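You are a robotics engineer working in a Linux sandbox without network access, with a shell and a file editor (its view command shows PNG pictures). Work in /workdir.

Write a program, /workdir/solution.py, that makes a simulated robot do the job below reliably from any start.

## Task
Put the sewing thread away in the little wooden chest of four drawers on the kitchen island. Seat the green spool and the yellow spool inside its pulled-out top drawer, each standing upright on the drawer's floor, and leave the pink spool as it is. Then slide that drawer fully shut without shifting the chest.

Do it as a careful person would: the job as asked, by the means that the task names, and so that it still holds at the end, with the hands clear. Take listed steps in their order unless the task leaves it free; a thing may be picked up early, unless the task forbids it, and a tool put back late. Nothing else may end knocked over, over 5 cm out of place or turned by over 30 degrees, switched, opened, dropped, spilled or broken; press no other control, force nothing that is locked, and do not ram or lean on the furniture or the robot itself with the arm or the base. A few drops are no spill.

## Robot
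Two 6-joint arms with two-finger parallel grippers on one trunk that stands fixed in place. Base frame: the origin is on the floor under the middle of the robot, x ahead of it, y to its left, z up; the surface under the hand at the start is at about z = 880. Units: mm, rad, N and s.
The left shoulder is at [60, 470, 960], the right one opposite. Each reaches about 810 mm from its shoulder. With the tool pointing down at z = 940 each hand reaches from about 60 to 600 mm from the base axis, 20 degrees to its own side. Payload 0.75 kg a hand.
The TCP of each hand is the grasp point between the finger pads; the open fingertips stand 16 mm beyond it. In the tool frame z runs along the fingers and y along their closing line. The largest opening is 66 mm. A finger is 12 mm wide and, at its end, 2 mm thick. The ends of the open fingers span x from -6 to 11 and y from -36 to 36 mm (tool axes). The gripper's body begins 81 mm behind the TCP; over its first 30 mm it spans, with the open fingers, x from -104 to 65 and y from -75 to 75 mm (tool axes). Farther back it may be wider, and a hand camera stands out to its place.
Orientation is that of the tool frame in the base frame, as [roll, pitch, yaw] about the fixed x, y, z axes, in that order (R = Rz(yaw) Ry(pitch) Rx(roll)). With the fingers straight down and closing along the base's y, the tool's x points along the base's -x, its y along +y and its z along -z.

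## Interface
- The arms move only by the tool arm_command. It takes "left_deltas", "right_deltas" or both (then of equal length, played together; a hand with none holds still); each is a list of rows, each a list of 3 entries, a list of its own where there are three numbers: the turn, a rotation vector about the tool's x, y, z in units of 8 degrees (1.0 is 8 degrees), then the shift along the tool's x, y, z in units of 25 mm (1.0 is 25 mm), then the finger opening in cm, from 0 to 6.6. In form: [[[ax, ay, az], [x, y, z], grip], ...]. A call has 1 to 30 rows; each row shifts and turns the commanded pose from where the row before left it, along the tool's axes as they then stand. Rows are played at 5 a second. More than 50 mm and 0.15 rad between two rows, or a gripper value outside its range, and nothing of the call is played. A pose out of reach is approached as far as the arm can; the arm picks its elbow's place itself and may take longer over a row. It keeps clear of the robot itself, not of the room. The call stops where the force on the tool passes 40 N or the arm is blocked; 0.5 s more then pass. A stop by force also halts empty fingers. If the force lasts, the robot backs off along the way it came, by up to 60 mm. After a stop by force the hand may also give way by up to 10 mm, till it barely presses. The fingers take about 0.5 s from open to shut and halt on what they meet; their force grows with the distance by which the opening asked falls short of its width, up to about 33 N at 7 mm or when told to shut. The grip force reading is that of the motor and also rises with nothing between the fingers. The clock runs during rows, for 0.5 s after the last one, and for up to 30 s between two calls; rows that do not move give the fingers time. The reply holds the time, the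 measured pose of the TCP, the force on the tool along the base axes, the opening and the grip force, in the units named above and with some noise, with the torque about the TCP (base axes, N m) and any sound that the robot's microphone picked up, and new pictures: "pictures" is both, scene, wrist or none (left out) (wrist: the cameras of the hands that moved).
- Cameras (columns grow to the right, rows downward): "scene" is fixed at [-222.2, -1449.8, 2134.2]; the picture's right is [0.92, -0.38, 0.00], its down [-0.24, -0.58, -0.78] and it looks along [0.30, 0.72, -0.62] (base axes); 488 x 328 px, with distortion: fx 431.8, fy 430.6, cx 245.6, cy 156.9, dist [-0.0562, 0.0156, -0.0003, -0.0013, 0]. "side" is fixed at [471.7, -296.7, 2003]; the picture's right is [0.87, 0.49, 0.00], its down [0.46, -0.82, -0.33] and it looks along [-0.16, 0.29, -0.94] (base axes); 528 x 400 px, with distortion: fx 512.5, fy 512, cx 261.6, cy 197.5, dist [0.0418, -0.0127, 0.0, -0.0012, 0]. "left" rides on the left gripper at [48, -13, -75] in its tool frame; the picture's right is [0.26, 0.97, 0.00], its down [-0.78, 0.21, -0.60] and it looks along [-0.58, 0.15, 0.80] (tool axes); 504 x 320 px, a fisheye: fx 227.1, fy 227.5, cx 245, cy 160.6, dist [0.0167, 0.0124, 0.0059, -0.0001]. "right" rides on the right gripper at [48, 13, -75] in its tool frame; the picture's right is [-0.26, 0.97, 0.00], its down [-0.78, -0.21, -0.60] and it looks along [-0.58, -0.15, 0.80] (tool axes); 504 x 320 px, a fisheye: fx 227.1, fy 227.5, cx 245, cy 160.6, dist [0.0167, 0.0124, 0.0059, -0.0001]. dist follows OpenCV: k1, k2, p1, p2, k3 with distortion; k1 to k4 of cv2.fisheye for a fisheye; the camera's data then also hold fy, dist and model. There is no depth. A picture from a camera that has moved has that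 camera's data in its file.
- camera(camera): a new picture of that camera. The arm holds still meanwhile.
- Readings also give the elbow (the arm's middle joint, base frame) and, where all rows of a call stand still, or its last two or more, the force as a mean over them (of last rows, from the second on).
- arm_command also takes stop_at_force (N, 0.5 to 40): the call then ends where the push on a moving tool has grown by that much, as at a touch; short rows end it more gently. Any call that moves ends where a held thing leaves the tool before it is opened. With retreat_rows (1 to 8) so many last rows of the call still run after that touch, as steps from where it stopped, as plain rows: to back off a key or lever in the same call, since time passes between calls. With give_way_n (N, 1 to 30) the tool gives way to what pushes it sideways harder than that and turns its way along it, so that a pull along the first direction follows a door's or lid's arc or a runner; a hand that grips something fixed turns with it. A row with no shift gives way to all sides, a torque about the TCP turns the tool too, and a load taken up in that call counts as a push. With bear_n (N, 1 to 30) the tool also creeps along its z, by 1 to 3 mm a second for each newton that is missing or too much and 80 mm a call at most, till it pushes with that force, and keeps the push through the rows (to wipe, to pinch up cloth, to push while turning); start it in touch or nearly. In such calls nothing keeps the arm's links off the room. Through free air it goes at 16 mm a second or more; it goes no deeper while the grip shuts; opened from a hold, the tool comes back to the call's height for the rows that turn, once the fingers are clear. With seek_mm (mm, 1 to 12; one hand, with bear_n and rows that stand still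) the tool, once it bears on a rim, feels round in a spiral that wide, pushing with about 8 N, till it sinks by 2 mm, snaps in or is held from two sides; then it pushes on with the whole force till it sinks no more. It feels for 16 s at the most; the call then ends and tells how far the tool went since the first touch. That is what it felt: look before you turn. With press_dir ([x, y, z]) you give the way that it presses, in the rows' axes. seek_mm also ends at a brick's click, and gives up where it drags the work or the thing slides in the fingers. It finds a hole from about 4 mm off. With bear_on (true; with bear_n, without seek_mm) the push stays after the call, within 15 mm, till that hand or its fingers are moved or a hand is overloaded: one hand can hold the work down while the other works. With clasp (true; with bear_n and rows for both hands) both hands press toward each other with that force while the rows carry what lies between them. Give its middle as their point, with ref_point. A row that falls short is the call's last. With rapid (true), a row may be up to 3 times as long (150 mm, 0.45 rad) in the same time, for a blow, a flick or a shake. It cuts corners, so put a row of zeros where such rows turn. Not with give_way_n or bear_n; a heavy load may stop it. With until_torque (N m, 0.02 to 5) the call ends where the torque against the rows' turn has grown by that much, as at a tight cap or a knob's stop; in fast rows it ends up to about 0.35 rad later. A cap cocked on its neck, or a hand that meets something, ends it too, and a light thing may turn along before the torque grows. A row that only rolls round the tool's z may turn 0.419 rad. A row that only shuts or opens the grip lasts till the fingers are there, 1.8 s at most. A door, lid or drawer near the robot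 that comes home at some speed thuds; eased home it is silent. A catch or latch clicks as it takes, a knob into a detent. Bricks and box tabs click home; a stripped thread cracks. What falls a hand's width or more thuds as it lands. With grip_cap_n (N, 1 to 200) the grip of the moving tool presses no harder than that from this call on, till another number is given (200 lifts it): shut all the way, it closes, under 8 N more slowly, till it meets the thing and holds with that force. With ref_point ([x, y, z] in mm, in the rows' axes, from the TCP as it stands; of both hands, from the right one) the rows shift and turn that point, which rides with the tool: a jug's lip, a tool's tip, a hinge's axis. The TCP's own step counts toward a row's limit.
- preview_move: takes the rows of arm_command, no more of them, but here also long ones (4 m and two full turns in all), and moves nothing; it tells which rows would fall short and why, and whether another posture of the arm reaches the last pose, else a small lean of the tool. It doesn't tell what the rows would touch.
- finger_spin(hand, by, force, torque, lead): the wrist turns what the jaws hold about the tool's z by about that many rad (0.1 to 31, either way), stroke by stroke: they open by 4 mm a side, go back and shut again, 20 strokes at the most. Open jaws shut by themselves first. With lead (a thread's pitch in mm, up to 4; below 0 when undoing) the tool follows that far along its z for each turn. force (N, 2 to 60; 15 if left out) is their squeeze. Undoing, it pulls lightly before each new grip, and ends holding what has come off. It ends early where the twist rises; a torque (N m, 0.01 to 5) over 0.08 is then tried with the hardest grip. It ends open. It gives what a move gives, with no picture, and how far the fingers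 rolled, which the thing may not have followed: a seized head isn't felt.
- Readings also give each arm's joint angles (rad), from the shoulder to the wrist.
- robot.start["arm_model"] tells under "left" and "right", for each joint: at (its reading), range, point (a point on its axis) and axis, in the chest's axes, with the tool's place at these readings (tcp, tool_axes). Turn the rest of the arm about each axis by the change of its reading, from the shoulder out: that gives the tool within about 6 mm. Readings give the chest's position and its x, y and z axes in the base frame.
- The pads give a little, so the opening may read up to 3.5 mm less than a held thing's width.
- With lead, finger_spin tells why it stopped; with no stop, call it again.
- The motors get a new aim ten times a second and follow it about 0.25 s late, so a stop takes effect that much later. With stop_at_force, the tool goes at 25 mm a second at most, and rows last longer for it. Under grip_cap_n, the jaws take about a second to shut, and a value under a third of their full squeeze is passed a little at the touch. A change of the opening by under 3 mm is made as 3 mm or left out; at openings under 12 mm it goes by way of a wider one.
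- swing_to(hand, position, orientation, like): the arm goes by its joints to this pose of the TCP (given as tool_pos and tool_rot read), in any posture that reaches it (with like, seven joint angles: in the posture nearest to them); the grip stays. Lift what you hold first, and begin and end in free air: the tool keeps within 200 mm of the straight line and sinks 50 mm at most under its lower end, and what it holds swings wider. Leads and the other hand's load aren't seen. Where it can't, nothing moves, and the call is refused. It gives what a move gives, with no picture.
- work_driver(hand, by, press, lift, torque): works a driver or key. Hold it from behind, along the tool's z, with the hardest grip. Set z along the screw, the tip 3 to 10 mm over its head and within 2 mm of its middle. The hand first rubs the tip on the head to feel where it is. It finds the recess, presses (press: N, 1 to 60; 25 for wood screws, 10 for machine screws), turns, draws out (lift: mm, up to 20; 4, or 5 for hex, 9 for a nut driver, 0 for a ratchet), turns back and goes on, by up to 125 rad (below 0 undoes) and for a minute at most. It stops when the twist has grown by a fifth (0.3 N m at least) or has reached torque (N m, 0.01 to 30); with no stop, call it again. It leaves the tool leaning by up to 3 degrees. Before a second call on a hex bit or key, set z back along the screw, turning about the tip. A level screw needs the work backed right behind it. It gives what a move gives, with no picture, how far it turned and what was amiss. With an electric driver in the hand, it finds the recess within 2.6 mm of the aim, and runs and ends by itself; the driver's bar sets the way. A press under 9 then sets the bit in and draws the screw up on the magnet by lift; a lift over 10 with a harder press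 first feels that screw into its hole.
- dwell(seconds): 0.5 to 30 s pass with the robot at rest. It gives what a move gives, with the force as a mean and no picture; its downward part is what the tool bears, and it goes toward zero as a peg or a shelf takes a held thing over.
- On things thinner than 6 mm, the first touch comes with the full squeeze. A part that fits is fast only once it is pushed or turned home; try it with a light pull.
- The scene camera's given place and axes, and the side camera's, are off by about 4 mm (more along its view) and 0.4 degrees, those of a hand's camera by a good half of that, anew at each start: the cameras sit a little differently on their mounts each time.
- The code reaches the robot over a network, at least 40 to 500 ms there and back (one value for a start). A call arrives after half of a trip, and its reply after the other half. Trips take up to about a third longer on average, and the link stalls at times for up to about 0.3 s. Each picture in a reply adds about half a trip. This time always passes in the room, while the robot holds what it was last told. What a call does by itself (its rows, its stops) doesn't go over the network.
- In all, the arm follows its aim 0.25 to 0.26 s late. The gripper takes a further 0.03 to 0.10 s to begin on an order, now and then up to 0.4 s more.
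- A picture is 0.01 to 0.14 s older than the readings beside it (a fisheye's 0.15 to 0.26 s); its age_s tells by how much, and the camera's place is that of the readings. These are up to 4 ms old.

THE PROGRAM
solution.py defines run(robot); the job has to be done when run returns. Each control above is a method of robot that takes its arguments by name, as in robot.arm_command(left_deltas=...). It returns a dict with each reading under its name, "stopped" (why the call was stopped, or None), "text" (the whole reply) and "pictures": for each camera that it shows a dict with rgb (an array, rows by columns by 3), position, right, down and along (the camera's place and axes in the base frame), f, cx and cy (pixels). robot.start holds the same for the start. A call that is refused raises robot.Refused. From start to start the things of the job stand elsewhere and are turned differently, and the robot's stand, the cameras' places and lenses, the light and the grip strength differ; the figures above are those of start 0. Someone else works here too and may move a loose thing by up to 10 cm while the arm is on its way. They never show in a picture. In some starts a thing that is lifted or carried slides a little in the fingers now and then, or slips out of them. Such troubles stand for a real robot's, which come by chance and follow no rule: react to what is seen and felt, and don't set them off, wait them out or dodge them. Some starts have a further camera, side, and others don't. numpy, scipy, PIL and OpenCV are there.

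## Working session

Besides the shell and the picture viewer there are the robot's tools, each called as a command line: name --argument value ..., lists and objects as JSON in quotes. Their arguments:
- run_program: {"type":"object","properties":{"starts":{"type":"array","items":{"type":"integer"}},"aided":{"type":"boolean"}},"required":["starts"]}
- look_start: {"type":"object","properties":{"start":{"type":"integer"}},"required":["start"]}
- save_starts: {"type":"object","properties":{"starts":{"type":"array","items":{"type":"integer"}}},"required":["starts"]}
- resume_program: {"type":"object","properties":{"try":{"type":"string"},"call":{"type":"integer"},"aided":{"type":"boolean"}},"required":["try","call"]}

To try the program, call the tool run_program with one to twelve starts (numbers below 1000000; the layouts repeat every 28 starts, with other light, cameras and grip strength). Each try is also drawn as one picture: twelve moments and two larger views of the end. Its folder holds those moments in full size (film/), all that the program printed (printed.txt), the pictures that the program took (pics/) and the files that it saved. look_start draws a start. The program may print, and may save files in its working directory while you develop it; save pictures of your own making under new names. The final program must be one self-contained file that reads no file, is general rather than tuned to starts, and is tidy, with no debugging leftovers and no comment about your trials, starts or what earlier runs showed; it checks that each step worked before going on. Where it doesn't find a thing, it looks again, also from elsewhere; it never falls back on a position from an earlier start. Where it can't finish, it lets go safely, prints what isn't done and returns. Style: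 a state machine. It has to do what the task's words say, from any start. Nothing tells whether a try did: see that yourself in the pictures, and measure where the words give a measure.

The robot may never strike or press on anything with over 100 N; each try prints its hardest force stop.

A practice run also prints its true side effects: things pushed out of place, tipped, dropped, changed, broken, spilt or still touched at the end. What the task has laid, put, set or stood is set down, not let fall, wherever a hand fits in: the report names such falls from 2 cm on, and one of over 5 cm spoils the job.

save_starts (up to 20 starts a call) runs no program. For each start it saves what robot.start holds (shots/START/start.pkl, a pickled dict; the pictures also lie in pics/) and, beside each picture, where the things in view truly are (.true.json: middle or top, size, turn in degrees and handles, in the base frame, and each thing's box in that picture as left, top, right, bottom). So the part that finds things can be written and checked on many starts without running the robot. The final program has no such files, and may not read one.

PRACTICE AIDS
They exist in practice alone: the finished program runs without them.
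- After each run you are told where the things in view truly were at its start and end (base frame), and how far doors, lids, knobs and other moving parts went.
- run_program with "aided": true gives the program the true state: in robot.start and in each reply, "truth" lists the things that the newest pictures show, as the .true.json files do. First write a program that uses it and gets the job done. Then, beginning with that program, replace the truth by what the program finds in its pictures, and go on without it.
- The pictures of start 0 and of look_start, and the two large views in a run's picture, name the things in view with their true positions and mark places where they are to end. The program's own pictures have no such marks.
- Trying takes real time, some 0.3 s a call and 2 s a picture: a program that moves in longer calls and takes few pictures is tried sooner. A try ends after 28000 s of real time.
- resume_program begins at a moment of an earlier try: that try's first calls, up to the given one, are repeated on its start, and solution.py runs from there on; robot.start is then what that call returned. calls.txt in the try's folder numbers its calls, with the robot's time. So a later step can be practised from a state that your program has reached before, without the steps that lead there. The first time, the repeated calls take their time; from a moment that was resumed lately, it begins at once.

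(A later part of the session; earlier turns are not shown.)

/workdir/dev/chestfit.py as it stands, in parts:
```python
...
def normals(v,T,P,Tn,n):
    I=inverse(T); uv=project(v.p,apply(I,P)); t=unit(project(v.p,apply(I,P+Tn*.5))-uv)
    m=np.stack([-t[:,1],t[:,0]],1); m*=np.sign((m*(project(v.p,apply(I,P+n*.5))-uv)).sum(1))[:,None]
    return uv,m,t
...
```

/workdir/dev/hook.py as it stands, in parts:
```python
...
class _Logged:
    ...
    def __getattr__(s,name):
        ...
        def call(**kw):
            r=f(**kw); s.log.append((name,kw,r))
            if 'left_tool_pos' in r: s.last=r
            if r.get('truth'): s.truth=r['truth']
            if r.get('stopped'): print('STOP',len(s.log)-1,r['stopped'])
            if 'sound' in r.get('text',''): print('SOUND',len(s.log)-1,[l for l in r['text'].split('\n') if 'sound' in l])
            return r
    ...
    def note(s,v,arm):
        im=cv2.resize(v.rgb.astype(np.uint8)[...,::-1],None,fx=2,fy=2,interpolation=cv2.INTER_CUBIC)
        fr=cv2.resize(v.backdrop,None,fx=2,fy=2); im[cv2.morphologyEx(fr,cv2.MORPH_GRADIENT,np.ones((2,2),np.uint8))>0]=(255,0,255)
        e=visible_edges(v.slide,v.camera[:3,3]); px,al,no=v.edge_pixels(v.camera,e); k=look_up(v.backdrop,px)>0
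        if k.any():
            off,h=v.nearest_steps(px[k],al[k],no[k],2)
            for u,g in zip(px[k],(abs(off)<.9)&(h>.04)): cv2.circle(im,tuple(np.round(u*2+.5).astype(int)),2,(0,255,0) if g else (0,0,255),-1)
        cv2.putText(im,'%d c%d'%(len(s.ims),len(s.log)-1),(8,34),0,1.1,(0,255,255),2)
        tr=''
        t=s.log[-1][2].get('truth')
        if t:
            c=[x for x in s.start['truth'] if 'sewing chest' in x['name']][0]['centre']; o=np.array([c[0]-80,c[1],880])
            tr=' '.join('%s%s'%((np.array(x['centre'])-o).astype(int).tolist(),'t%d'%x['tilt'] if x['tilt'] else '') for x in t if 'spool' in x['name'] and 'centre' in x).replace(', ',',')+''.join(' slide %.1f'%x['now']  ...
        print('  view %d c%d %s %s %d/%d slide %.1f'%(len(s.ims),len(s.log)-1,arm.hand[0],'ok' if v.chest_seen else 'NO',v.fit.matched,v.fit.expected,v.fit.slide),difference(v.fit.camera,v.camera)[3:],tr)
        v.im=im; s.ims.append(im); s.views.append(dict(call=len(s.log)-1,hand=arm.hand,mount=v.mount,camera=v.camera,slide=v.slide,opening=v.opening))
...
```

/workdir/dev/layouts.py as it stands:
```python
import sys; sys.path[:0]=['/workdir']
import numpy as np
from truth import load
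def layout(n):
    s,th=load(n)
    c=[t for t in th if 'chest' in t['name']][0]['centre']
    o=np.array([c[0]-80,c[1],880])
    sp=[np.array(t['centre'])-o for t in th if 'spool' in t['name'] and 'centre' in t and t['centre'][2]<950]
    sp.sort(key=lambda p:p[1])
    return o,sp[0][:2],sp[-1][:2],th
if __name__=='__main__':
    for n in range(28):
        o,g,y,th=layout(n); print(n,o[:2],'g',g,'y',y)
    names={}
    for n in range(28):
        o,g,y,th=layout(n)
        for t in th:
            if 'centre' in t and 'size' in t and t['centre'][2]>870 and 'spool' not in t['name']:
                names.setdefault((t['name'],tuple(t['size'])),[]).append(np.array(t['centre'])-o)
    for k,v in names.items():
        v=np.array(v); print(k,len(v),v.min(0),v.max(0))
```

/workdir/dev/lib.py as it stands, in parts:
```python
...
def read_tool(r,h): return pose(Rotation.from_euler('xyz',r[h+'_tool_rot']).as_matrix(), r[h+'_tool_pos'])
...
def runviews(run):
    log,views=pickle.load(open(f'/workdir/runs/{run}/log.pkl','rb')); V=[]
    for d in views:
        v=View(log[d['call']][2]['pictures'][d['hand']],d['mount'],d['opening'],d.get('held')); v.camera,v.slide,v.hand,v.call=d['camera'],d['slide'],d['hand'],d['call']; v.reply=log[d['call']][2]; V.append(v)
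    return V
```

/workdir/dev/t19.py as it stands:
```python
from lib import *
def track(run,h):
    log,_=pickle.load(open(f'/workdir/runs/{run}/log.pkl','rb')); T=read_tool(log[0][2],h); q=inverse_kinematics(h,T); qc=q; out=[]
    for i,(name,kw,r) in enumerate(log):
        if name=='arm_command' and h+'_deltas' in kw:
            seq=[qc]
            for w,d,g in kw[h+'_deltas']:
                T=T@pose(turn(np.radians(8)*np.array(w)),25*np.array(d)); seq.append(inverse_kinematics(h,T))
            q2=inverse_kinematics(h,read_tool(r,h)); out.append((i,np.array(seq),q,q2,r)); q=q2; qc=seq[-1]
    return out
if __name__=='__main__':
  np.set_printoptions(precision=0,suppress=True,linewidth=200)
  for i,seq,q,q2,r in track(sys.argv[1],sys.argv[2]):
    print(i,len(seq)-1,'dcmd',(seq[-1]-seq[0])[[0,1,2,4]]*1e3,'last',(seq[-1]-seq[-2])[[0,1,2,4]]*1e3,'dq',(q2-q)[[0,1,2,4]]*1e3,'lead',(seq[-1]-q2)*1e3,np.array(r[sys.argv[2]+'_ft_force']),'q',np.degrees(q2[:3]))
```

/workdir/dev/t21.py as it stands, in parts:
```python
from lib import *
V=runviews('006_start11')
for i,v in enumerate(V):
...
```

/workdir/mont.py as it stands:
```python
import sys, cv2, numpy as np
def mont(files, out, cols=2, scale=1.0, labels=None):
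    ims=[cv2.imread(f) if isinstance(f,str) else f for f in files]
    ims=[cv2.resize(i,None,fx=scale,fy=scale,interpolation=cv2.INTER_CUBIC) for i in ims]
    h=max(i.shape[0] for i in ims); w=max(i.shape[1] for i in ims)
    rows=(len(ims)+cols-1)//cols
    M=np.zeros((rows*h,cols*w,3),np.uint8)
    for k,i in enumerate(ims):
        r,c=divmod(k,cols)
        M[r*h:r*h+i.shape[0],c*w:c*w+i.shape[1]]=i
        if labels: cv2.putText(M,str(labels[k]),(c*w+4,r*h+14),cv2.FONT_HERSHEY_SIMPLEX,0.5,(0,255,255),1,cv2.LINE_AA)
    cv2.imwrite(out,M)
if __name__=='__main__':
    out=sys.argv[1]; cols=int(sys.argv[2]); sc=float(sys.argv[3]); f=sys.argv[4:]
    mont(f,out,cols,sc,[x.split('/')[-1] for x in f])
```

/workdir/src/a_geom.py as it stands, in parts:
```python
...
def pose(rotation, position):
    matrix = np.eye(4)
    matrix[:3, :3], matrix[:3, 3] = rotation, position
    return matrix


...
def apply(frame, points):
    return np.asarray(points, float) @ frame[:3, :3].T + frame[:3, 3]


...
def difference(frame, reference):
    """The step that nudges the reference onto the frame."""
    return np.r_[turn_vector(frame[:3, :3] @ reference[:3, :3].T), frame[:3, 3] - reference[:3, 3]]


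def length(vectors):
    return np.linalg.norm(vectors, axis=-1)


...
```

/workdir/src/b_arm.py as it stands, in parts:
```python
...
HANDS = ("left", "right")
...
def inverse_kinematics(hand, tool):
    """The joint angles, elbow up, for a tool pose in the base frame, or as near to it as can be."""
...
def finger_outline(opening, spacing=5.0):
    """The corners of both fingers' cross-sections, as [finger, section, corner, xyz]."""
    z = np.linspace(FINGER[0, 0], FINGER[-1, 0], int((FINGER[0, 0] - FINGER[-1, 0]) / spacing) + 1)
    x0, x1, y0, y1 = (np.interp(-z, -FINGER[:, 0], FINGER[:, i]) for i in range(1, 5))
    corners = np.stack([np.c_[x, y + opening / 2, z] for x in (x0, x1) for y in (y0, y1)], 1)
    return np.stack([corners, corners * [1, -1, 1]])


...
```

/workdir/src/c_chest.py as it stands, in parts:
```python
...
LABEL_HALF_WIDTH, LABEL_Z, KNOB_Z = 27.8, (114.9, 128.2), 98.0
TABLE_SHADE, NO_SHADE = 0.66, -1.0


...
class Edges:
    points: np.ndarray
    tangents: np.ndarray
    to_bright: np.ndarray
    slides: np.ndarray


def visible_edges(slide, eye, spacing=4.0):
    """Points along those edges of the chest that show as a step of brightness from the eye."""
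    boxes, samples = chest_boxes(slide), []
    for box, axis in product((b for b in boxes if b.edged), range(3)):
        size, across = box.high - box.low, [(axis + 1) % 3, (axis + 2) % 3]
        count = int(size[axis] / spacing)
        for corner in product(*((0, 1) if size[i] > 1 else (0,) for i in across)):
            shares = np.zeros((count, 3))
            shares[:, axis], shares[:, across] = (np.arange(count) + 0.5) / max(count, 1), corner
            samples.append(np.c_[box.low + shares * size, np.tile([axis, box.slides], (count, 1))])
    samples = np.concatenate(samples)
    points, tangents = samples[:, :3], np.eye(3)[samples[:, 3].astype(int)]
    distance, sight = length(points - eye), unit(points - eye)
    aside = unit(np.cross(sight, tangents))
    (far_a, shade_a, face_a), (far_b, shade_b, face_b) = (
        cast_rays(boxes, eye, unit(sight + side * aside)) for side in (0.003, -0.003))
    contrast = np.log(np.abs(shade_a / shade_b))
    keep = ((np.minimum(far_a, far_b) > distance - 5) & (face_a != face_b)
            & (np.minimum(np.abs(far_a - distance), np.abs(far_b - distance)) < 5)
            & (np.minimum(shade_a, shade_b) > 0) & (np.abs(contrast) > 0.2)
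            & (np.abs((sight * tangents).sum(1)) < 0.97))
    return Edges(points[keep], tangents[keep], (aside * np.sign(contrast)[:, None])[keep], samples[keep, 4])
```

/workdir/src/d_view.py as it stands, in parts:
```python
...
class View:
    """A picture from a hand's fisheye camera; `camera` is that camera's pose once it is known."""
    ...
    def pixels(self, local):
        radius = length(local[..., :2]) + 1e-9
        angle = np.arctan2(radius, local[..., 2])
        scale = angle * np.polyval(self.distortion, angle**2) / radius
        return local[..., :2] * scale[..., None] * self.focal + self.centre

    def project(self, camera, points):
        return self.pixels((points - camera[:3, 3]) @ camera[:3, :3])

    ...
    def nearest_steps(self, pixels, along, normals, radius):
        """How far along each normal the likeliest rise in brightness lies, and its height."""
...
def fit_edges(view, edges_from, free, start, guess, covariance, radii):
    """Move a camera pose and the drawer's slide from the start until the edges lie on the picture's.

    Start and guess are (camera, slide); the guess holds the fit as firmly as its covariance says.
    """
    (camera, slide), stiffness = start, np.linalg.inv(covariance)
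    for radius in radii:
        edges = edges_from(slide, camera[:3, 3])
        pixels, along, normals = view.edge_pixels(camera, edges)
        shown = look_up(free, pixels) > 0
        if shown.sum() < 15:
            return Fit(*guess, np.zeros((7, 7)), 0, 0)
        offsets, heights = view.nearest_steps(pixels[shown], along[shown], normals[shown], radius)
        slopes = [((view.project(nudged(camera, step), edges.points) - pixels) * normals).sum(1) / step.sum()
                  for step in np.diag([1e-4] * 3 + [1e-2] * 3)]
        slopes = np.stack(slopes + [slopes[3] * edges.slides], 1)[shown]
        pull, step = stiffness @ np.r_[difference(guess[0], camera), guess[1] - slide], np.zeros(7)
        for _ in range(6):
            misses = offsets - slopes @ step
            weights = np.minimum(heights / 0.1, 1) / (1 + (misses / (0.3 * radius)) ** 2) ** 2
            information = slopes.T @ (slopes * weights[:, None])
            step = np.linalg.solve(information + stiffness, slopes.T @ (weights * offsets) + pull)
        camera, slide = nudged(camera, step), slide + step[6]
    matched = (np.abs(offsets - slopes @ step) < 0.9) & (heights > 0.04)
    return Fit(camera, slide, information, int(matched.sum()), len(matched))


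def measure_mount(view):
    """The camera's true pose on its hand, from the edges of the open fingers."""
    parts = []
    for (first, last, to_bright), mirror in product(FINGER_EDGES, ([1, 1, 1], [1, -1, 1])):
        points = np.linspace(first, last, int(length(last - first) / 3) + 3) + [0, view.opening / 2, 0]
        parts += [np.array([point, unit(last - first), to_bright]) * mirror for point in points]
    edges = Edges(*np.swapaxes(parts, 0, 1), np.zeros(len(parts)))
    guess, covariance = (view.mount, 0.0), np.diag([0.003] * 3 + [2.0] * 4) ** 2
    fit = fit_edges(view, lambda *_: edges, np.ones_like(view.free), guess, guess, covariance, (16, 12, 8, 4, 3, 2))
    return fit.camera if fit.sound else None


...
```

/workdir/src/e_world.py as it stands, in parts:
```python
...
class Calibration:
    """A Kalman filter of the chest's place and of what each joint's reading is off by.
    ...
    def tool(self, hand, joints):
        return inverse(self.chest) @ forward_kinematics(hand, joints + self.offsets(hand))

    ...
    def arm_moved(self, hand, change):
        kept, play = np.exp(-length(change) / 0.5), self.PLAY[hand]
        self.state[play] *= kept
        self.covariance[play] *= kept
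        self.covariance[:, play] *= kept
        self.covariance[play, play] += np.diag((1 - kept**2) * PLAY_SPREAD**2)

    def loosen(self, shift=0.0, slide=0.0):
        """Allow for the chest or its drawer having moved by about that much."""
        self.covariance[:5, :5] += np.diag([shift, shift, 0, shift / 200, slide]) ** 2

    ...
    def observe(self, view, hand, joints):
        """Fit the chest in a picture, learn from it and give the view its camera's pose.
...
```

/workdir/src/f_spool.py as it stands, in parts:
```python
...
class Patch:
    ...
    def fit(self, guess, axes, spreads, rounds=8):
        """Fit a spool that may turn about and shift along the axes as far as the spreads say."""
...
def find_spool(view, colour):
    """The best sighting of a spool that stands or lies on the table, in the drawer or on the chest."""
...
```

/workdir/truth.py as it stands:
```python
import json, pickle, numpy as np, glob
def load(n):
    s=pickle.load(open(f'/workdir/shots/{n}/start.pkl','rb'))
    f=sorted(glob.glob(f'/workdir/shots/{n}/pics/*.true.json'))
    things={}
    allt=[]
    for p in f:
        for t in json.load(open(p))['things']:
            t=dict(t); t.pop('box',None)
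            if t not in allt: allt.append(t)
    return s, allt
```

run_program --starts '[11,12]' --aided true

```text
start 11: the program ran to its end; ended at 52 s after 37 calls; force stops 0; side effects: none; picture: runs/008_start11/film.png
truly, at the start (base frame, mm): thread spool middle [331.0, -281.0, 901.0], turned 100.0 degrees; thread drawer top [381.0, 50.0, 959.0], turned -90.0 degrees; thread spool middle [387.0, 235.0, 901.0], turned 30.0 degrees; thread drawer middle [357.0, 50.0, 976.0], slid to 112.0 (shut 0.0, open 112.0); thread spool middle [421.0, 58.0, 981.0], turned -180.0 degrees; buttons drawer middle [469.0, -50.0, 976.0], slid to 0.0 (shut 0.0, open 112.0); pegs drawer middle [469.0, 50.0, 911.0], slid to 0.0 (shut 0.0, open 112.0); coins drawer middle [469.0, -50.0, 911.0], slid to 0.0 (shut 0.0, open 112.0); little sewing chest middle [500.0, 0.0, 953.0], turned -90.0 degrees; ice dish middle [400.0, 400.0, 898.0], turned 90.0 degrees; seasoning top drawer middle [388.0, 220.0, 729.0], slid to 0.0 (shut 0.0, open 276.0); tableware top drawer middle [390.0, -220.0, 748.0], slid to 0.0 (shut 0.0, open 276.0); mandarin half middle [680.0, 188.0, 902.0], turned 90.0 degrees; yuzu half middle [680.0, 132.0, 902.0], turned 90.0 degrees; small plate middle [680.0, 160.0, 891.0], turned 90.0 degrees; pickling cucumber middle [671.0, 299.0, 903.0], turned 90.0 degrees
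truly, at the end (base frame, mm): thread spool middle [331.0, -281.0, 901.0], turned 100.0 degrees; thread spool middle [387.0, 235.0, 901.0], turned 30.0 degrees; thread drawer middle [494.0, 59.0, 976.0], slid to -0.0 (shut 0.0, open 112.0); pegs drawer middle [494.0, 59.0, 911.0], slid to 0.0 (shut 0.0, open 112.0); buttons drawer middle [483.0, -41.0, 976.0], slid to 0.0 (shut 0.0, open 112.0); little sewing chest middle [519.0, 5.0, 953.0], turned -96.0 degrees; coins drawer middle [483.0, -41.0, 911.0], slid to 0.0 (shut 0.0, open 112.0); thread spool middle [558.0, 59.0, 981.0], turned 174.0 degrees; yuzu half middle [680.0, 132.0, 902.0], turned 90.0 degrees; small plate middle [680.0, 160.0, 891.0], turned 90.0 degrees; noodle bowl middle [645.0, -200.0, 921.0], turned 90.0 degrees; mandarin half middle [680.0, 188.0, 902.0], turned 90.0 degrees; lettuce heart middle [644.0, -212.0, 899.0], turned 89.0 degrees; ice dish middle [400.0, 400.0, 898.0], turned 90.0 degrees; pickling cucumber middle [671.0, 299.0, 903.0], turned 90.0 degrees; wooden board middle [670.0, 335.0, 886.0], turned 90.0 degrees
truly, parts that move: thread drawer slides from 0 (shut) to 112 (open) mm: 112 at the start, -0 to 112 on the way, -0 at the end; buttons drawer slides from 0 (shut) to 112 (open) mm: 0 at the start, 0 to 0 on the way, 0 at the end; pegs drawer slides from 0 (shut) to 112 (open) mm: 0 at the start, 0 to 0 on the way, 0 at the end; coins drawer slides from 0 (shut) to 112 (open) mm: 0 at the start, 0 to 0 on the way, 0 at the end; seasoning top drawer slides from 0 (shut) to 276 (open) mm: 0 at the start, 0 to 0 on the way, 0 at the end; tableware top drawer slides from 0 (shut) to 276 (open) mm: 0 at the start, 0 to 0 on the way, 0 at the end
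  view 0 c3 l ok 321/374 slide 112.2 [-1.3  0.1 -0.7] [-89,-281,21] [-33,235,21] [1,58,101]
  view 1 c5 r ok 297/473 slide 111.8 [ 0.6 -0.5 -0.1] [-89,-281,21] [-33,235,21] [1,58,101]
  view 2 c7 l ok 127/155 slide 113.0 [-1.1 -1.3 -0.1] [-89,-281,21] [-33,235,21] [1,58,101]
push 110 [-5.8  2.   0.6] [-5.2, -2.0, -5.4]  view 3 c12 r ok 295/472 slide 111.7 [1.  0.6 0.5] [-89,-281,21] [-33,235,21] [5,58,101] slide 108.2
push 100 [-5.9  3.9  1.2] [-5.7, 3.7, -5.1]  view 4 c14 r ok 295/473 slide 105.4 [0.8 0.5 0.4] [-89,-281,21] [-33,235,21] [14,58,101] slide 99.0
push 90 [-5.6  5.   4. ] [-7.7, 8.7, -5.3]  view 5 c16 r ok 303/484 slide 88.0 [0.6 0.6 0.3] [-89,-281,21] [-33,235,21] [25,58,101] slide 88.4
push 60 [-5.7  8.9 11.3] [-11.2, 16.0, -3.1]  view 6 c18 r ok 358/564 slide 58.9 [0.4 0.5 0.1] [-89,-281,21] [-33,235,21] [54,58,101] slide 59.3
push 30 [-6.2 10.6  9.7] [-12.2, 16.6, -3.1]  view 7 c20 r ok 336/542 slide 29.6 [0.3 0.4 0.1] [-89,-281,21] [-33,235,21] [83,58,101] slide 29.7
push 10 [-6.7 12.2 10. ] [-13.3, 15.7, -2.6]  view 8 c22 r ok 328/537 slide 10.1 [ 0.4  0.4 -0.2] [-89,-281,21] [-33,235,21] [103,58,101] slide 10.3
push 0 [-5.9 14.2  9.4] [-13.3, 16.0, -2.5]  view 9 c24 r ok 348/536 slide 0.2 [-0.3  0.1 -0.4] [-89,-281,21] [-33,235,21] [113,58,101] slide -0.0
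push -5 [-9.1 12.2  8.7] [-15.1, 15.5, -2.8]  view 10 c26 r ok 342/536 slide 0.0 [-0.4 -1.4 -0.5] [-89,-281,21] [-33,235,21] [115,58,101] slide -0.0 chest [1. 1. 0.]
push -10 [-10.6  11.2   8.5] [-16.5, 15.8, -2.9]  view 11 c28 r ok 331/535 slide -0.1 [-0.4 -3.8 -0.4] [-89,-281,21] [-33,235,21] [118,58,101] slide -0.0 chest [4. 1. 0.]
push -15 [-7.8 14.1  9.2] [-16.7, 15.8, -2.1]  view 12 c30 r ok 328/514 slide -0.4 [ 0.8 -9.7 -0.4] [-89,-281,21] [-33,235,21] [127,59,101] slide -0.0 chest [11.  3.  0.]
push -20 [-8.4 14.1  8.4] [-16.0, 16.6, -2.9]  view 13 c32 r ok 306/537 slide -34.5 [-0.5 -7.3  0.5] [-89,-281,21] [-33,235,21] [133,59,101] slide -0.0 chest [15.  4.  0.]
push -25 [-9.8 16.2  9.1] [-16.7, 16.3, -2.9]  view 14 c34 r ok 315/548 slide -21.4 [-0.6 -5.   1.8] [-89,-281,21] [-33,235,21] [138,59,101] slide -0.0 chest [19.  5.  0.]
  view 15 c36 r ok 325/548 slide -21.8 [-0.2 -3.1  0.7] [-89,-281,21] [-33,235,21] [138,59,101] slide -0.0 chest [19.  5.  0.]
  view 16 c37 l ok 179/336 slide -21.2 [ 2.1 -1.4  2.1] [-89,-281,21] [-33,235,21] [138,59,101] slide -0.0 chest [19.  5.  0.]

start 12: the program ran to its end; ended at 44 s after 37 calls; force stops 0; side effects: none; picture: runs/008_start12/film.png
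truly, at the start (base frame, mm): thread spool middle [430.0, -197.0, 901.0], turned 1.0 degrees; thread drawer top [381.0, 50.0, 959.0], turned -90.0 degrees; thread spool middle [442.0, 248.0, 901.0], turned 100.0 degrees; thread drawer middle [357.0, 50.0, 976.0], slid to 112.0 (shut 0.0, open 112.0); thread spool middle [421.0, 58.0, 981.0], turned 180.0 degrees; buttons drawer middle [469.0, -50.0, 976.0], slid to 0.0 (shut 0.0, open 112.0); coins drawer middle [469.0, -50.0, 911.0], slid to 0.0 (shut 0.0, open 112.0); little sewing chest middle [500.0, 0.0, 953.0], turned -90.0 degrees; pegs drawer middle [469.0, 50.0, 911.0], slid to 0.0 (shut 0.0, open 112.0); ice dish middle [400.0, 400.0, 898.0], turned 90.0 degrees; tableware top drawer middle [390.0, -220.0, 748.0], slid to 0.0 (shut 0.0, open 276.0); seasoning top drawer middle [388.0, 220.0, 729.0], slid to 0.0 (shut 0.0, open 276.0); lettuce heart middle [644.0, -177.0, 898.0], turned 83.0 degrees; noodle bowl middle [645.0, -200.0, 921.0], turned 90.0 degrees; white radish piece middle [400.0, 550.0, 930.0], turned 90.0 degrees; mandarin half middle [680.0, 188.0, 902.0], turned 90.0 degrees
truly, at the end (base frame, mm): thread spool middle [430.0, -197.0, 901.0], turned 1.0 degrees; thread spool middle [442.0, 248.0, 901.0], turned 100.0 degrees; thread drawer middle [496.0, 58.0, 976.0], slid to -0.0 (shut 0.0, open 112.0); pegs drawer middle [496.0, 58.0, 911.0], slid to 0.0 (shut 0.0, open 112.0); buttons drawer middle [485.0, -42.0, 976.0], slid to 0.0 (shut 0.0, open 112.0); coins drawer middle [485.0, -42.0, 911.0], slid to 0.0 (shut 0.0, open 112.0); little sewing chest middle [522.0, 5.0, 953.0], turned -96.0 degrees; thread spool middle [560.0, 58.0, 981.0], turned 174.0 degrees; tableware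 top drawer middle [390.0, -220.0, 748.0], slid to 0.0 (shut 0.0, open 276.0); seasoning top drawer middle [388.0, 220.0, 729.0], slid to 0.0 (shut 0.0, open 276.0); yuzu half middle [680.0, 132.0, 902.0], turned 90.0 degrees; small plate middle [680.0, 160.0, 891.0], turned 90.0 degrees; mandarin half middle [680.0, 188.0, 902.0], turned 90.0 degrees; noodle bowl middle [645.0, -200.0, 921.0], turned 90.0 degrees; lettuce heart middle [644.0, -177.0, 898.0], turned 83.0 degrees; lettuce heart middle [644.0, -212.0, 899.0], turned 89.0 degrees
truly, parts that move: thread drawer slides from 0 (shut) to 112 (open) mm: 112 at the start, -0 to 112 on the way, -0 at the end; buttons drawer slides from 0 (shut) to 112 (open) mm: 0 at the start, 0 to 0 on the way, 0 at the end; coins drawer slides from 0 (shut) to 112 (open) mm: 0 at the start, 0 to 0 on the way, 0 at the end; pegs drawer slides from 0 (shut) to 112 (open) mm: 0 at the start, 0 to 0 on the way, 0 at the end; tableware top drawer slides from 0 (shut) to 276 (open) mm: 0 at the start, 0 to 0 on the way, 0 at the end; seasoning top drawer slides from 0 (shut) to 276 (open) mm: 0 at the start, 0 to 0 on the way, 0 at the end; tableware second drawer slides from 0 (shut) to 276 (open) mm: 0 at the start, 0 to 0 on the way, 0 at the end
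  view 0 c3 l ok 291/397 slide 111.4 [-0.1  0.6 -0.5] [10,-197,21] [22,248,21] [1,58,101]
  view 1 c5 r ok 354/512 slide 111.4 [-0.3  0.1 -0.2] [10,-197,21] [22,248,21] [1,58,101]
  view 2 c7 l ok 148/190 slide 113.0 [-0.8 -0.2  0.3] [10,-197,21] [22,248,21] [1,58,101]
push 110 [-7.1 -0.4  1.6] [-6.6, 3.3, -5.7]  view 3 c12 r ok 333/499 slide 111.4 [-0.6  0.8 -1.6] [10,-197,21] [22,248,21] [5,58,101] slide 108.3
push 100 [-7.2  0.1  4.7] [-8.0, 6.6, -4.2]  view 4 c14 r ok 333/500 slide 98.7 [-0.6  0.6 -1.2] [10,-197,21] [22,248,21] [14,58,101] slide 98.8
push 90 [-7.5  1.6  6.5] [-8.5, 8.9, -3.5]  view 5 c16 r ok 353/521 slide 89.2 [-0.5  0.4 -1.1] [10,-197,21] [22,248,21] [24,58,101] slide 89.0
push 60 [-6.9  3.5 14.9] [-10.3, 13.7, -2.3]  view 6 c18 r ok 384/589 slide 58.9 [-0.6  0.3 -1. ] [10,-197,21] [22,248,21] [55,58,101] slide 58.6
push 30 [-7.6  5.1 13.9] [-11.8, 14.7, -2.3]  view 7 c20 r ok 357/561 slide 29.7 [-0.8  0.2 -1. ] [10,-197,21] [22,248,21] [84,58,101] slide 29.4
push 10 [-7.3  4.8 15.2] [-13.6, 15.3, -3.1]  view 8 c22 r ok 359/558 slide 8.9 [ 0.1 -0.1 -0.8] [10,-197,21] [22,248,21] [104,58,101] slide 9.0
push 0 [-7.9  5.  15.4] [-14.1, 15.1, -2.2]  view 9 c24 r ok 338/533 slide 0.4 [-1.7 -0.3 -1.4] [10,-197,21] [22,248,21] [113,58,101] slide -0.0
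push -5 [-9.7  3.2 15.3] [-16.2, 14.9, -2.9]  view 10 c26 r ok 356/555 slide 0.5 [-1.6 -2.6 -1.3] [10,-197,21] [22,248,21] [116,58,101] slide -0.0 chest [3. 1. 0.]
push -10 [-8.8  3.8 15.7] [-14.3, 15.4, -1.6]  view 11 c28 r ok 340/553 slide -25.7 [-0.3 -4.2 -0.6] [10,-197,21] [22,248,21] [123,58,101] slide -0.0 chest [8. 2. 0.]
push -15 [-9.5  4.1 15.5] [-14.7, 15.1, -2.3]  view 12 c30 r ok 325/534 slide -42.4 [ 0.2 -5.3  1.5] [10,-197,21] [22,248,21] [129,59,101] slide -0.0 chest [12.  3.  0.]
push -20 [-13.4   4.9  16.8] [-14.5, 15.3, -2.3]  view 13 c32 r ok 327/529 slide -0.2 [ 2.8 -0.6  2. ] [10,-197,21] [22,248,21] [135,59,101] slide -0.0 chest [18.  4.  0.]
push -25 [-14.5   2.4  19.7] [-15.6, 15.6, -2.0]  view 14 c34 r ok 358/566 slide 0.5 [ 3.3 -0.   1. ] [10,-197,21] [22,248,21] [140,58,101] slide -0.0 chest [22.  5.  0.]
  view 15 c36 r ok 414/567 slide -0.4 [ 2.3 -0.9  0.3] [10,-197,21] [22,248,21] [140,58,101] slide -0.0 chest [22.  5.  0.]
  view 16 c37 l ok 177/315 slide 0.5 [ 2.1 -2.   1.2] [10,-197,21] [22,248,21] [140,58,101] slide -0.0 chest [22.  5.  0.]
```

```bash
cd /workdir && python3 mont.py v/m.png 2 0.75 runs/008_start11/fit02.jpg runs/008_start11/fit04.jpg runs/008_start11/fit09.jpg runs/008_start11/fit16.jpg
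```

```text
(no output)
```

View /workdir/v/m.png

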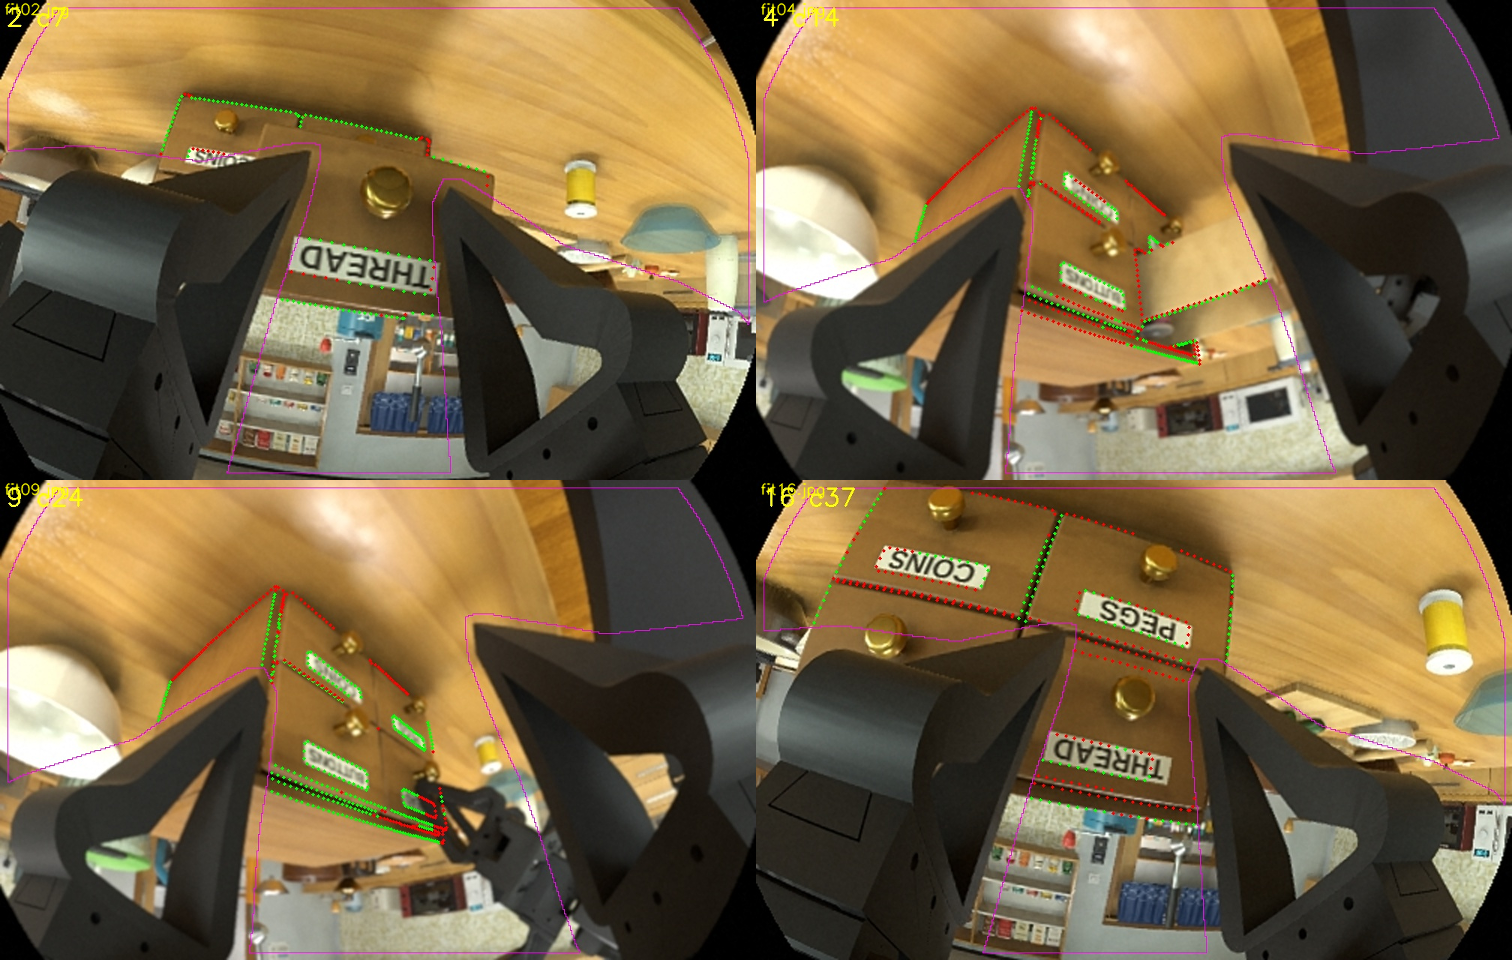

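```bash
cd /workdir/dev && cat > t22.py <<'EOF'
from lib import *
def replay(run,upto=999,verbose=False):
    log,views=pickle.load(open(f'/workdir/runs/{run}/log.pkl','rb')); C=Calibration(); C.state[:2]=450,0
    q={h:inverse_kinematics(h,read_tool(log[0][2],h)) for h in HANDS}; D={d['call']:d for d in views}
    for i,(n,kw,r) in enumerate(log[:upto+1]):
        if 'left_tool_pos' in r:
            for h in HANDS:
                if h+'_deltas' in kw: j=inverse_kinematics(h,read_tool(r,h)); C.arm_moved(h,j-q[h]); q[h]=j
        if i in D:
            d=D[i]; h=d['hand']; v=View(r['pictures'][h],d['mount'],d['opening'],d.get('held'))
            if abs(d['slide']-C.slide)>2: C.loosen(0,30); C.state[4]=d['slide']
            ok=C.observe(v,h,q[h]); v.truth=r.get('truth'); yield i,h,v,C,q,ok
if __name__=='__main__':
    ims=[]
    for run in ('008_start11','008_start12'):
        for i,h,v,C,q,ok in replay(run,24):
            if i in (20,24):
                T=C.tool('left',q['left']); print(T[:3,3],apply(T,[0,0,16.2]),C.slide)
                im=cv2.resize(v.rgb.astype(np.uint8)[...,::-1],None,fx=8,fy=8,interpolation=cv2.INTER_CUBIC)
                px=v.project(v.camera,apply(T,finger_outline(44)))
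                for f in px:
                    for k in range(4): cv2.polylines(im,[np.round((f[:,k]+.5)*8).astype(np.int32)],False,(0,255,255),1,cv2.LINE_AA)
                c=(px[1,0,0]*8).astype(int); ims.append(np.clip((im[c[1]-200:c[1]+200,c[0]-250:c[0]+350]/255.)**.6*255,0,255).astype(np.uint8))
    cv2.imwrite('../v/m.png',np.vstack([np.hstack(ims[:2]),np.hstack(ims[2:])]))
EOF
python3 t22.py
```

```text
[-55.33  60.59 120.99] [-43.87  60.29 109.54] 29.686803381608446
[-25.07  64.2  120.73] [-13.59  63.95 109.29] 0.1383671783969735
[-56.4   55.4  125.52] [-44.87  55.06 114.15] 29.26559615181009
[-26.73  55.28 127.12] [-15.19  54.94 115.75] -0.7683546595672568
```

View /workdir/v/m.png

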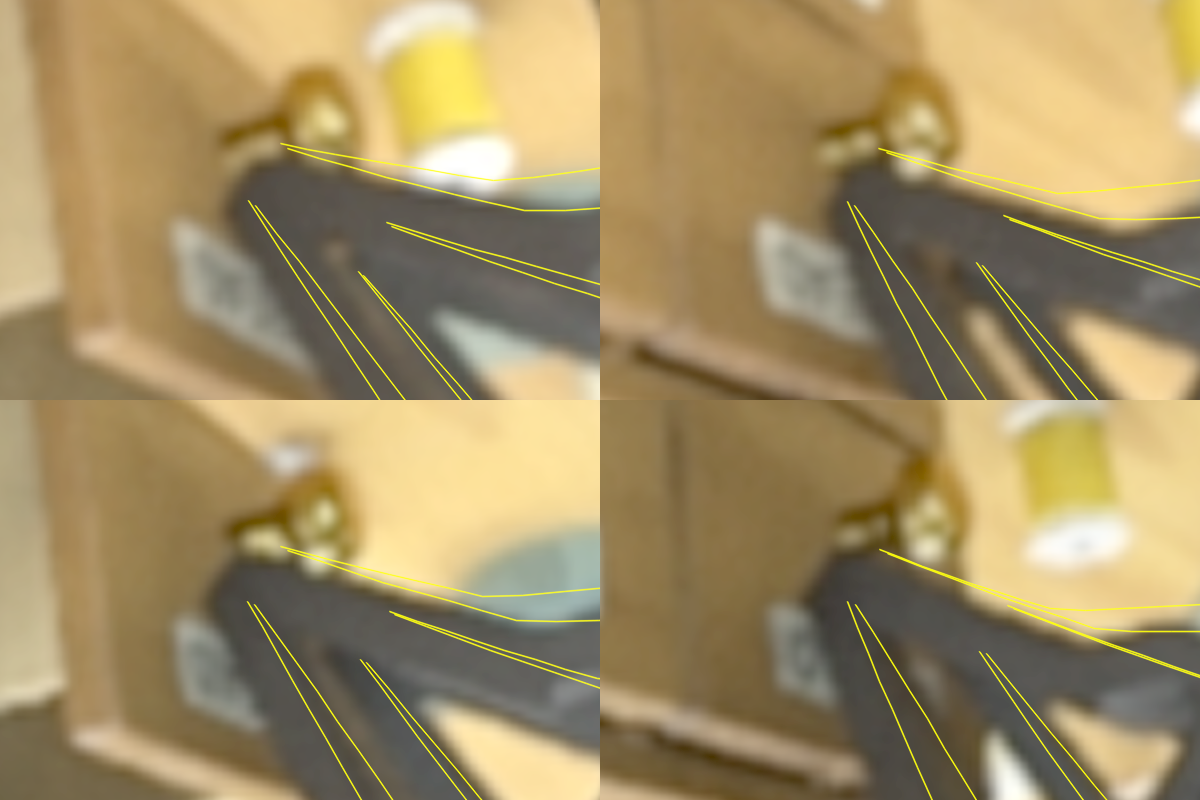

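```bash
cd /workdir && python3 - <<'EOF'
p='src/c_chest.py'; s=open(p).read()
s=s.replace('''    slides: np.ndarray


def visible''','''    slides: np.ndarray
    coarseness: np.ndarray  # near edges are matched more loosely, as the model's faults show larger


def visible''')
s=s.replace('''    return Edges(points[keep], tangents[keep], (aside * np.sign(contrast)[:, None])[keep], samples[keep, 4])''','''    parts = points, tangents, aside * np.sign(contrast)[:, None], samples[:, 4], np.clip(NEAR / distance, 1, 3)
    return Edges(*(part[keep] for part in parts))''')
s=s.replace("TABLE_SHADE, NO_SHADE = 0.66, -1.0","TABLE_SHADE, NO_SHADE = 0.66, -1.0\nNEAR = 200.0")
open(p,'w').write(s)
p='src/d_view.py'; s=open(p).read()
s=s.replace('''        offsets, heights = view.nearest_steps(pixels[shown], along[shown], normals[shown], radius)
''','''        strides = normals * edges.coarseness[:, None]
        offsets, heights = view.nearest_steps(pixels[shown], along[shown], strides[shown], radius)
''')
s=s.replace('''        slopes = np.stack(slopes + [slopes[3] * edges.slides], 1)[shown]''','''        slopes = (np.stack(slopes + [slopes[3] * edges.slides]) / edges.coarseness).T[shown]''')
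s=s.replace("np.zeros(len(parts)))","np.zeros(len(parts)), np.ones(len(parts)))")
open(p,'w').write(s)
for p in ('dev/hook.py','dev/lib.py'):
    s=open(p).read(); s=s.replace("no[k],2)","(no*e.coarseness[:,None])[k],2)"); open(p,'w').write(s)
EOF
cd dev; cat > t23.py <<'EOF'
from t22 import *
import t22,lib
for near in (1,150,200,260):
    lib.NEAR=near; print(near)
    for i,h,v,C,q,ok in replay('006_start11'):
        if i>=19:
            T=C.tool(h,q[h]); s=find_spool(v,'pink'); tr=[np.array(t['centre'])-[420,0,880] for t in v.truth if 'spool' in t['name'] and 'centre' in t][0]
            print(' ',i,v.fit.matched,v.fit.expected,difference(v.fit.camera,v.camera)[3:],apply(T,[8.1,-.1,17.7])-tr if i<27 else '',s and s.pose[:2,3])
EOF
python3 t23.py; python3 t12.py 005_start{11,12,14,19,25,26} | tail -32 | cut -c1-140
```

```text
1
  19 142 232 [0.01 0.53 0.08] [ 0.86 -0.4   2.11] [ 2.04 58.12]
  24 125 276 [ 0.38 -0.11  0.28] [ 1.14 -1.16  0.38] [ 3.19 58.11]
  26 104 220 [ 0.88 -0.8   0.2 ] [ 1.69 -0.55  0.42] None
  28 103 213 [-1.74  1.18 -0.93]  None
  31 159 260 [-1.73  0.26  0.16]  [ 2.41 58.6 ]
  34 46 46 [ 0.27  0.61 -0.6 ]  None
150
  19 143 232 [-0.03  0.54  0.1 ] [ 0.87 -0.41  2.12] [ 2.05 58.11]
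  24 132 277 [0.22 0.   0.24] [ 1.11 -1.13  0.38] [ 3.19 58.12]
  26 108 197 [-0.36  0.96 -0.13] [1.85 0.45 0.11] None
  28 119 214 [-1.31  0.77 -0.91]  None
  31 169 261 [-1.57 -0.11  0.12]  [ 2.33 58.66]
  34 46 46 [ 0.3   0.58 -0.59]  None
200
  19 153 232 [0.13 0.57 0.15] [ 0.9  -0.43  2.15] [ 2.1  58.09]
  24 150 277 [-0.16  0.01  0.22] [ 1.07 -1.1   0.39] [ 3.16 58.16]
  26 130 220 [ 0.06 -0.31 -0.02] [ 1.64 -0.56  0.29] None
  28 127 214 [-1.3   1.36 -0.87]  None
  31 195 262 [-1.55  0.24  0.28]  [ 2.27 58.71]
  34 46 46 [ 0.31  0.61 -0.59]  None
260
  19 177 232 [0.28 0.36 0.28] [ 0.95 -0.49  2.2 ] [ 2.22 58.09]
  24 169 271 [-2.46 -1.64 -0.36] [-1.81 -1.8   2.27] [ 2.   58.93]
  26 137 204 [-0.26  1.75 -1.11] [-1.26 -0.45  1.87] None
  28 143 212 [ 0.66  0.85 -0.28]  None
  31 198 259 [-1.03 -0.26  0.8 ]  [ 2.72 58.69]
  34 46 46 [ 0.08  0.52 -0.45]  None
[ 8.08  2.31 -0.46] [ -0.   111.85] [-0.35  0.33 -0.46  2.22 -1.86  3.97] [ 0.17  0.56 -0.94 -0.31 -1.54  0.11]
[ 9.85 -0.49 -1.97] [ -0.01 112.04] [ 0.39  0.02  0.01 -0.55 -2.87  1.61] [ 0.17  0.69 -0.38 -1.6  -1.85 -1.05]
49 005_start14 l True 410 455 [0.4 0.1 0.1] [ 7.2 -0.3 -0.5] 112.8 0.1
[ 4.19  1.23 -0.28] [  0.01 112.4 ] [ 1.28 -0.25 -0.04 -2.18  0.21  2.7 ] [ 0.32 -0.08 -0.01 -0.39 -1.93  1.24]
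83 005_start19 l True 78 101 [-0.4 -0.1  0.3] [ 1.4 -2.5  2.9] 111.8 0.5
88 005_start19 r True 322 408 [0.1 0.3 0.5] [ 5.3 -3.2  0.2] 111.9 0.1
[ 6.86  2.74 -1.36] [ -0.01 111.86] [ 0.76  0.28  0.14  0.16 -1.34  0.66] [-2.53 -0.51  0.05  6.48 -1.11  0.12]
118 005_start25 r True 73 102 [-0.1 -0.6  0.1] [-0.6 -4.2  0.5] 112.3 0.1
[0.9  3.38 0.16] [  0.01 112.29] [ 0.49  0.63 -0.7   1.59  2.28 -2.34] [ 1.3   0.37 -0.66 -2.26 -1.19 -4.93]
[ 6.21  5.5  -1.38] [  0.   112.26] [ 0.98  0.1  -0.09  0.49  0.46  0.74] [-0.46 -0.26  0.21  3.03 -3.02 -3.98]
[[0.46 0.02 0.22 0.01 0.03 0.07]
 [0.6  0.08 0.38 0.11 0.33 0.08]
 [0.77 0.2  0.94 0.21 0.68 0.09]
 [0.89 0.51 2.6  0.47 1.85 0.68]
 [0.94 1.09 7.24 0.99 3.64 0.82]]
```

```bash
cd /workdir/dev && python3 t19.py 006_start11 right | sed -n '9,17p' | cut -c1-220; python3 - <<'EOF'
from lib import *
from layouts import layout
for n in range(28):
    o,g,y,th=layout(n); G=np.array(g)+o[:2]; Y=np.array(y)+o[:2]
    print(n,o[:2].astype(int),'g',np.array(g).astype(int),'bowl %d'%length(G-[645,-200]),'y',np.array(y).astype(int),'dish %d'%length(Y-[400,400]),end=' | ' if n%2==0 else '\n')
EOF
```

```text
17 23 dcmd [ 140.  194. -834.  621.] last [ 13.  33. -44.   7.] dq [ 136.  165. -827.  624.] lead [  8.  18. -16.  -8.   1.   1.] [-10. -10.  -9.] q [43.  1. 83.]
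18 22 dcmd [ 282.  743. -972.  198.] last [ -0.  27. -18.  23.] dq [ 289.  754. -989.  203.] lead [ 1.  7.  1.  1. -4. -2.] [-13. -22. -10.] q [59. 44. 26.]
20 2 dcmd [-14. -17.  31. -25.] last [ -7.  -9.  16. -13.] dq [-10.   8. -12.   6.] lead [ -3. -17.  44.  -0. -36.  -1.] [ -9. -15.  -6.] q [59. 44. 26.]
21 1 dcmd [ -5. -22.  39. -29.] last [ -5. -22.  39. -29.] dq [ -7. -10.  68. -55.] lead [ -1. -29.  15.  -3. -10.   2.] [14. 25. 10.] q [58. 44. 30.]
22 4 dcmd [  4. -16. -23.  23.] last [ 1. -4. -6.  6.] dq [ -0.  -6. -16.  19.] lead [  3. -39.   8.  -3.  -7.   5.] [ 6.  9. -3.] q [58. 43. 29.]
23 6 dcmd [ 1. 69. -7. 26.] last [-0.  9. -2.  4.] dq [ 3. 14. 15. 12.] lead [  1.  16. -14.   2.   7.  -1.] [-2. -5.  1.] q [58. 44. 30.]
25 10 dcmd [   2.  -42.  150. -104.] last [ 0. -0. 11. -8.] dq [   1.  -17.  135. -101.] lead [ 2. -9.  1.  3.  4. -1.] [6. 9. 4.] q [59. 43. 37.]
27 3 dcmd [0. 0. 0. 0.] last [0. 0. 0. 0.] dq [ -1.   1. -10.  11.] lead [  2. -10.  10.  -6.  -7.   0.] [ -9. -13.  -5.] q [59. 43. 37.]
29 8 dcmd [   0.    4. -135.   76.] last [ 0. -8.  2. -3.] dq [   1.   34. -138.   82.] lead [  1. -41.  14.  -2. -13.   3.] [12. 20.  4.] q [59. 45. 29.]
0 [420 -50] g [  66 -153] bowl 159 y [-44 267] dish 184 | 1 [420 -50] g [-132 -225] bowl 364 y [-30 163] dish 287
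2 [470  50] g [ -16 -156] bowl 212 y [-39 138] dish 214 | 3 [420   0] g [ 100 -220] bowl 126 y [-112  211] dish 210
4 [420 -50] g [ -50 -197] bowl 278 y [-81 260] dish 199 | 5 [470   0] g [-121 -122] bowl 306 y [ 28 190] dish 231
6 [470   0] g [ -37 -293] bowl 231 y [-44 143] dish 258 | 7 [420 -50] g [ 106 -151] bowl 119 y [-106  182] dish 281
8 [470   0] g [ -38 -254] bowl 219 y [ 95 165] dish 287 | 9 [420   0] g [ -77 -165] bowl 304 y [-96  94] dish 315
10 [470   0] g [ -14 -319] bowl 223 y [ 75 148] dish 290 | 11 [420   0] g [ -89 -281] bowl 324 y [-33 235] dish 165
12 [420   0] g [  10 -197] bowl 215 y [ 22 248] dish 157 | 13 [420   0] g [-79 -86] bowl 324 y [-20 266] dish 134
14 [420 -50] g [ -76 -317] bowl 344 y [-34 246] dish 204 | 15 [420  50] g [-100 -233] bowl 325 y [-52 183] dish 170
16 [420 -50] g [  29 -258] bowl 223 y [-96  96] dish 362 | 17 [420 -50] g [ -80 -280] bowl 331 y [-26 171] dish 279
18 [420   0] g [  68 -181] bowl 158 y [-34 221] dish 179 | 19 [420  50] g [ -77 -158] bowl 315 y [  9 215] dish 138
20 [420   0] g [ -78 -141] bowl 308 y [-76 187] dish 220 | 21 [420   0] g [  49 -155] bowl 181 y [-71 185] dish 220
22 [470   0] g [-93 -41] bowl 311 y [-106  107] dish 295 | 23 [420 -50] g [-106  -61] bowl 342 y [ 39 228] dish 229
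24 [470  50] g [  58 -203] bowl 126 y [-74 100] dish 250 | 25 [420  50] g [-129  -74] bowl 395 y [-75 262] dish 103
26 [420   0] g [ -76 -232] bowl 302 y [-59 182] dish 221 | 27 [420   0] g [ -34 -304] bowl 279 y [ 29 160] dish 244
```

```bash
cd /workdir/dev && cat layouts.py && python3 - <<'EOF'
from layouts import layout
for t in layout(7)[3]:
    if any(k in t['name'] for k in ('bowl','dish','radish','plate','board')): print({k:v for k,v in t.items() if k in('name','centre','size')})
EOF
```

```text
import sys; sys.path[:0]=['/workdir']
import numpy as np
from truth import load
def layout(n):
    s,th=load(n)
    c=[t for t in th if 'chest' in t['name']][0]['centre']
    o=np.array([c[0]-80,c[1],880])
    sp=[np.array(t['centre'])-o for t in th if 'spool' in t['name'] and 'centre' in t and t['centre'][2]<950]
    sp.sort(key=lambda p:p[1])
    return o,sp[0][:2],sp[-1][:2],th
if __name__=='__main__':
    for n in range(28):
        o,g,y,th=layout(n); print(n,o[:2],'g',g,'y',y)
    names={}
    for n in range(28):
        o,g,y,th=layout(n)
        for t in th:
            if 'centre' in t and 'size' in t and t['centre'][2]>870 and 'spool' not in t['name']:
                names.setdefault((t['name'],tuple(t['size'])),[]).append(np.array(t['centre'])-o)
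    for k,v in names.items():
        v=np.array(v); print(k,len(v),v.min(0),v.max(0))
{'name': 'ice dish', 'centre': [400.0, 350.0, 898.0], 'size': [120.0, 114.0, 37.0]}
{'name': 'noodle bowl', 'centre': [645.0, -250.0, 921.0], 'size': [172.0, 164.0, 81.0]}
{'name': 'white radish piece', 'centre': [400.0, 500.0, 930.0], 'size': [49.0, 49.0, 99.0]}
```

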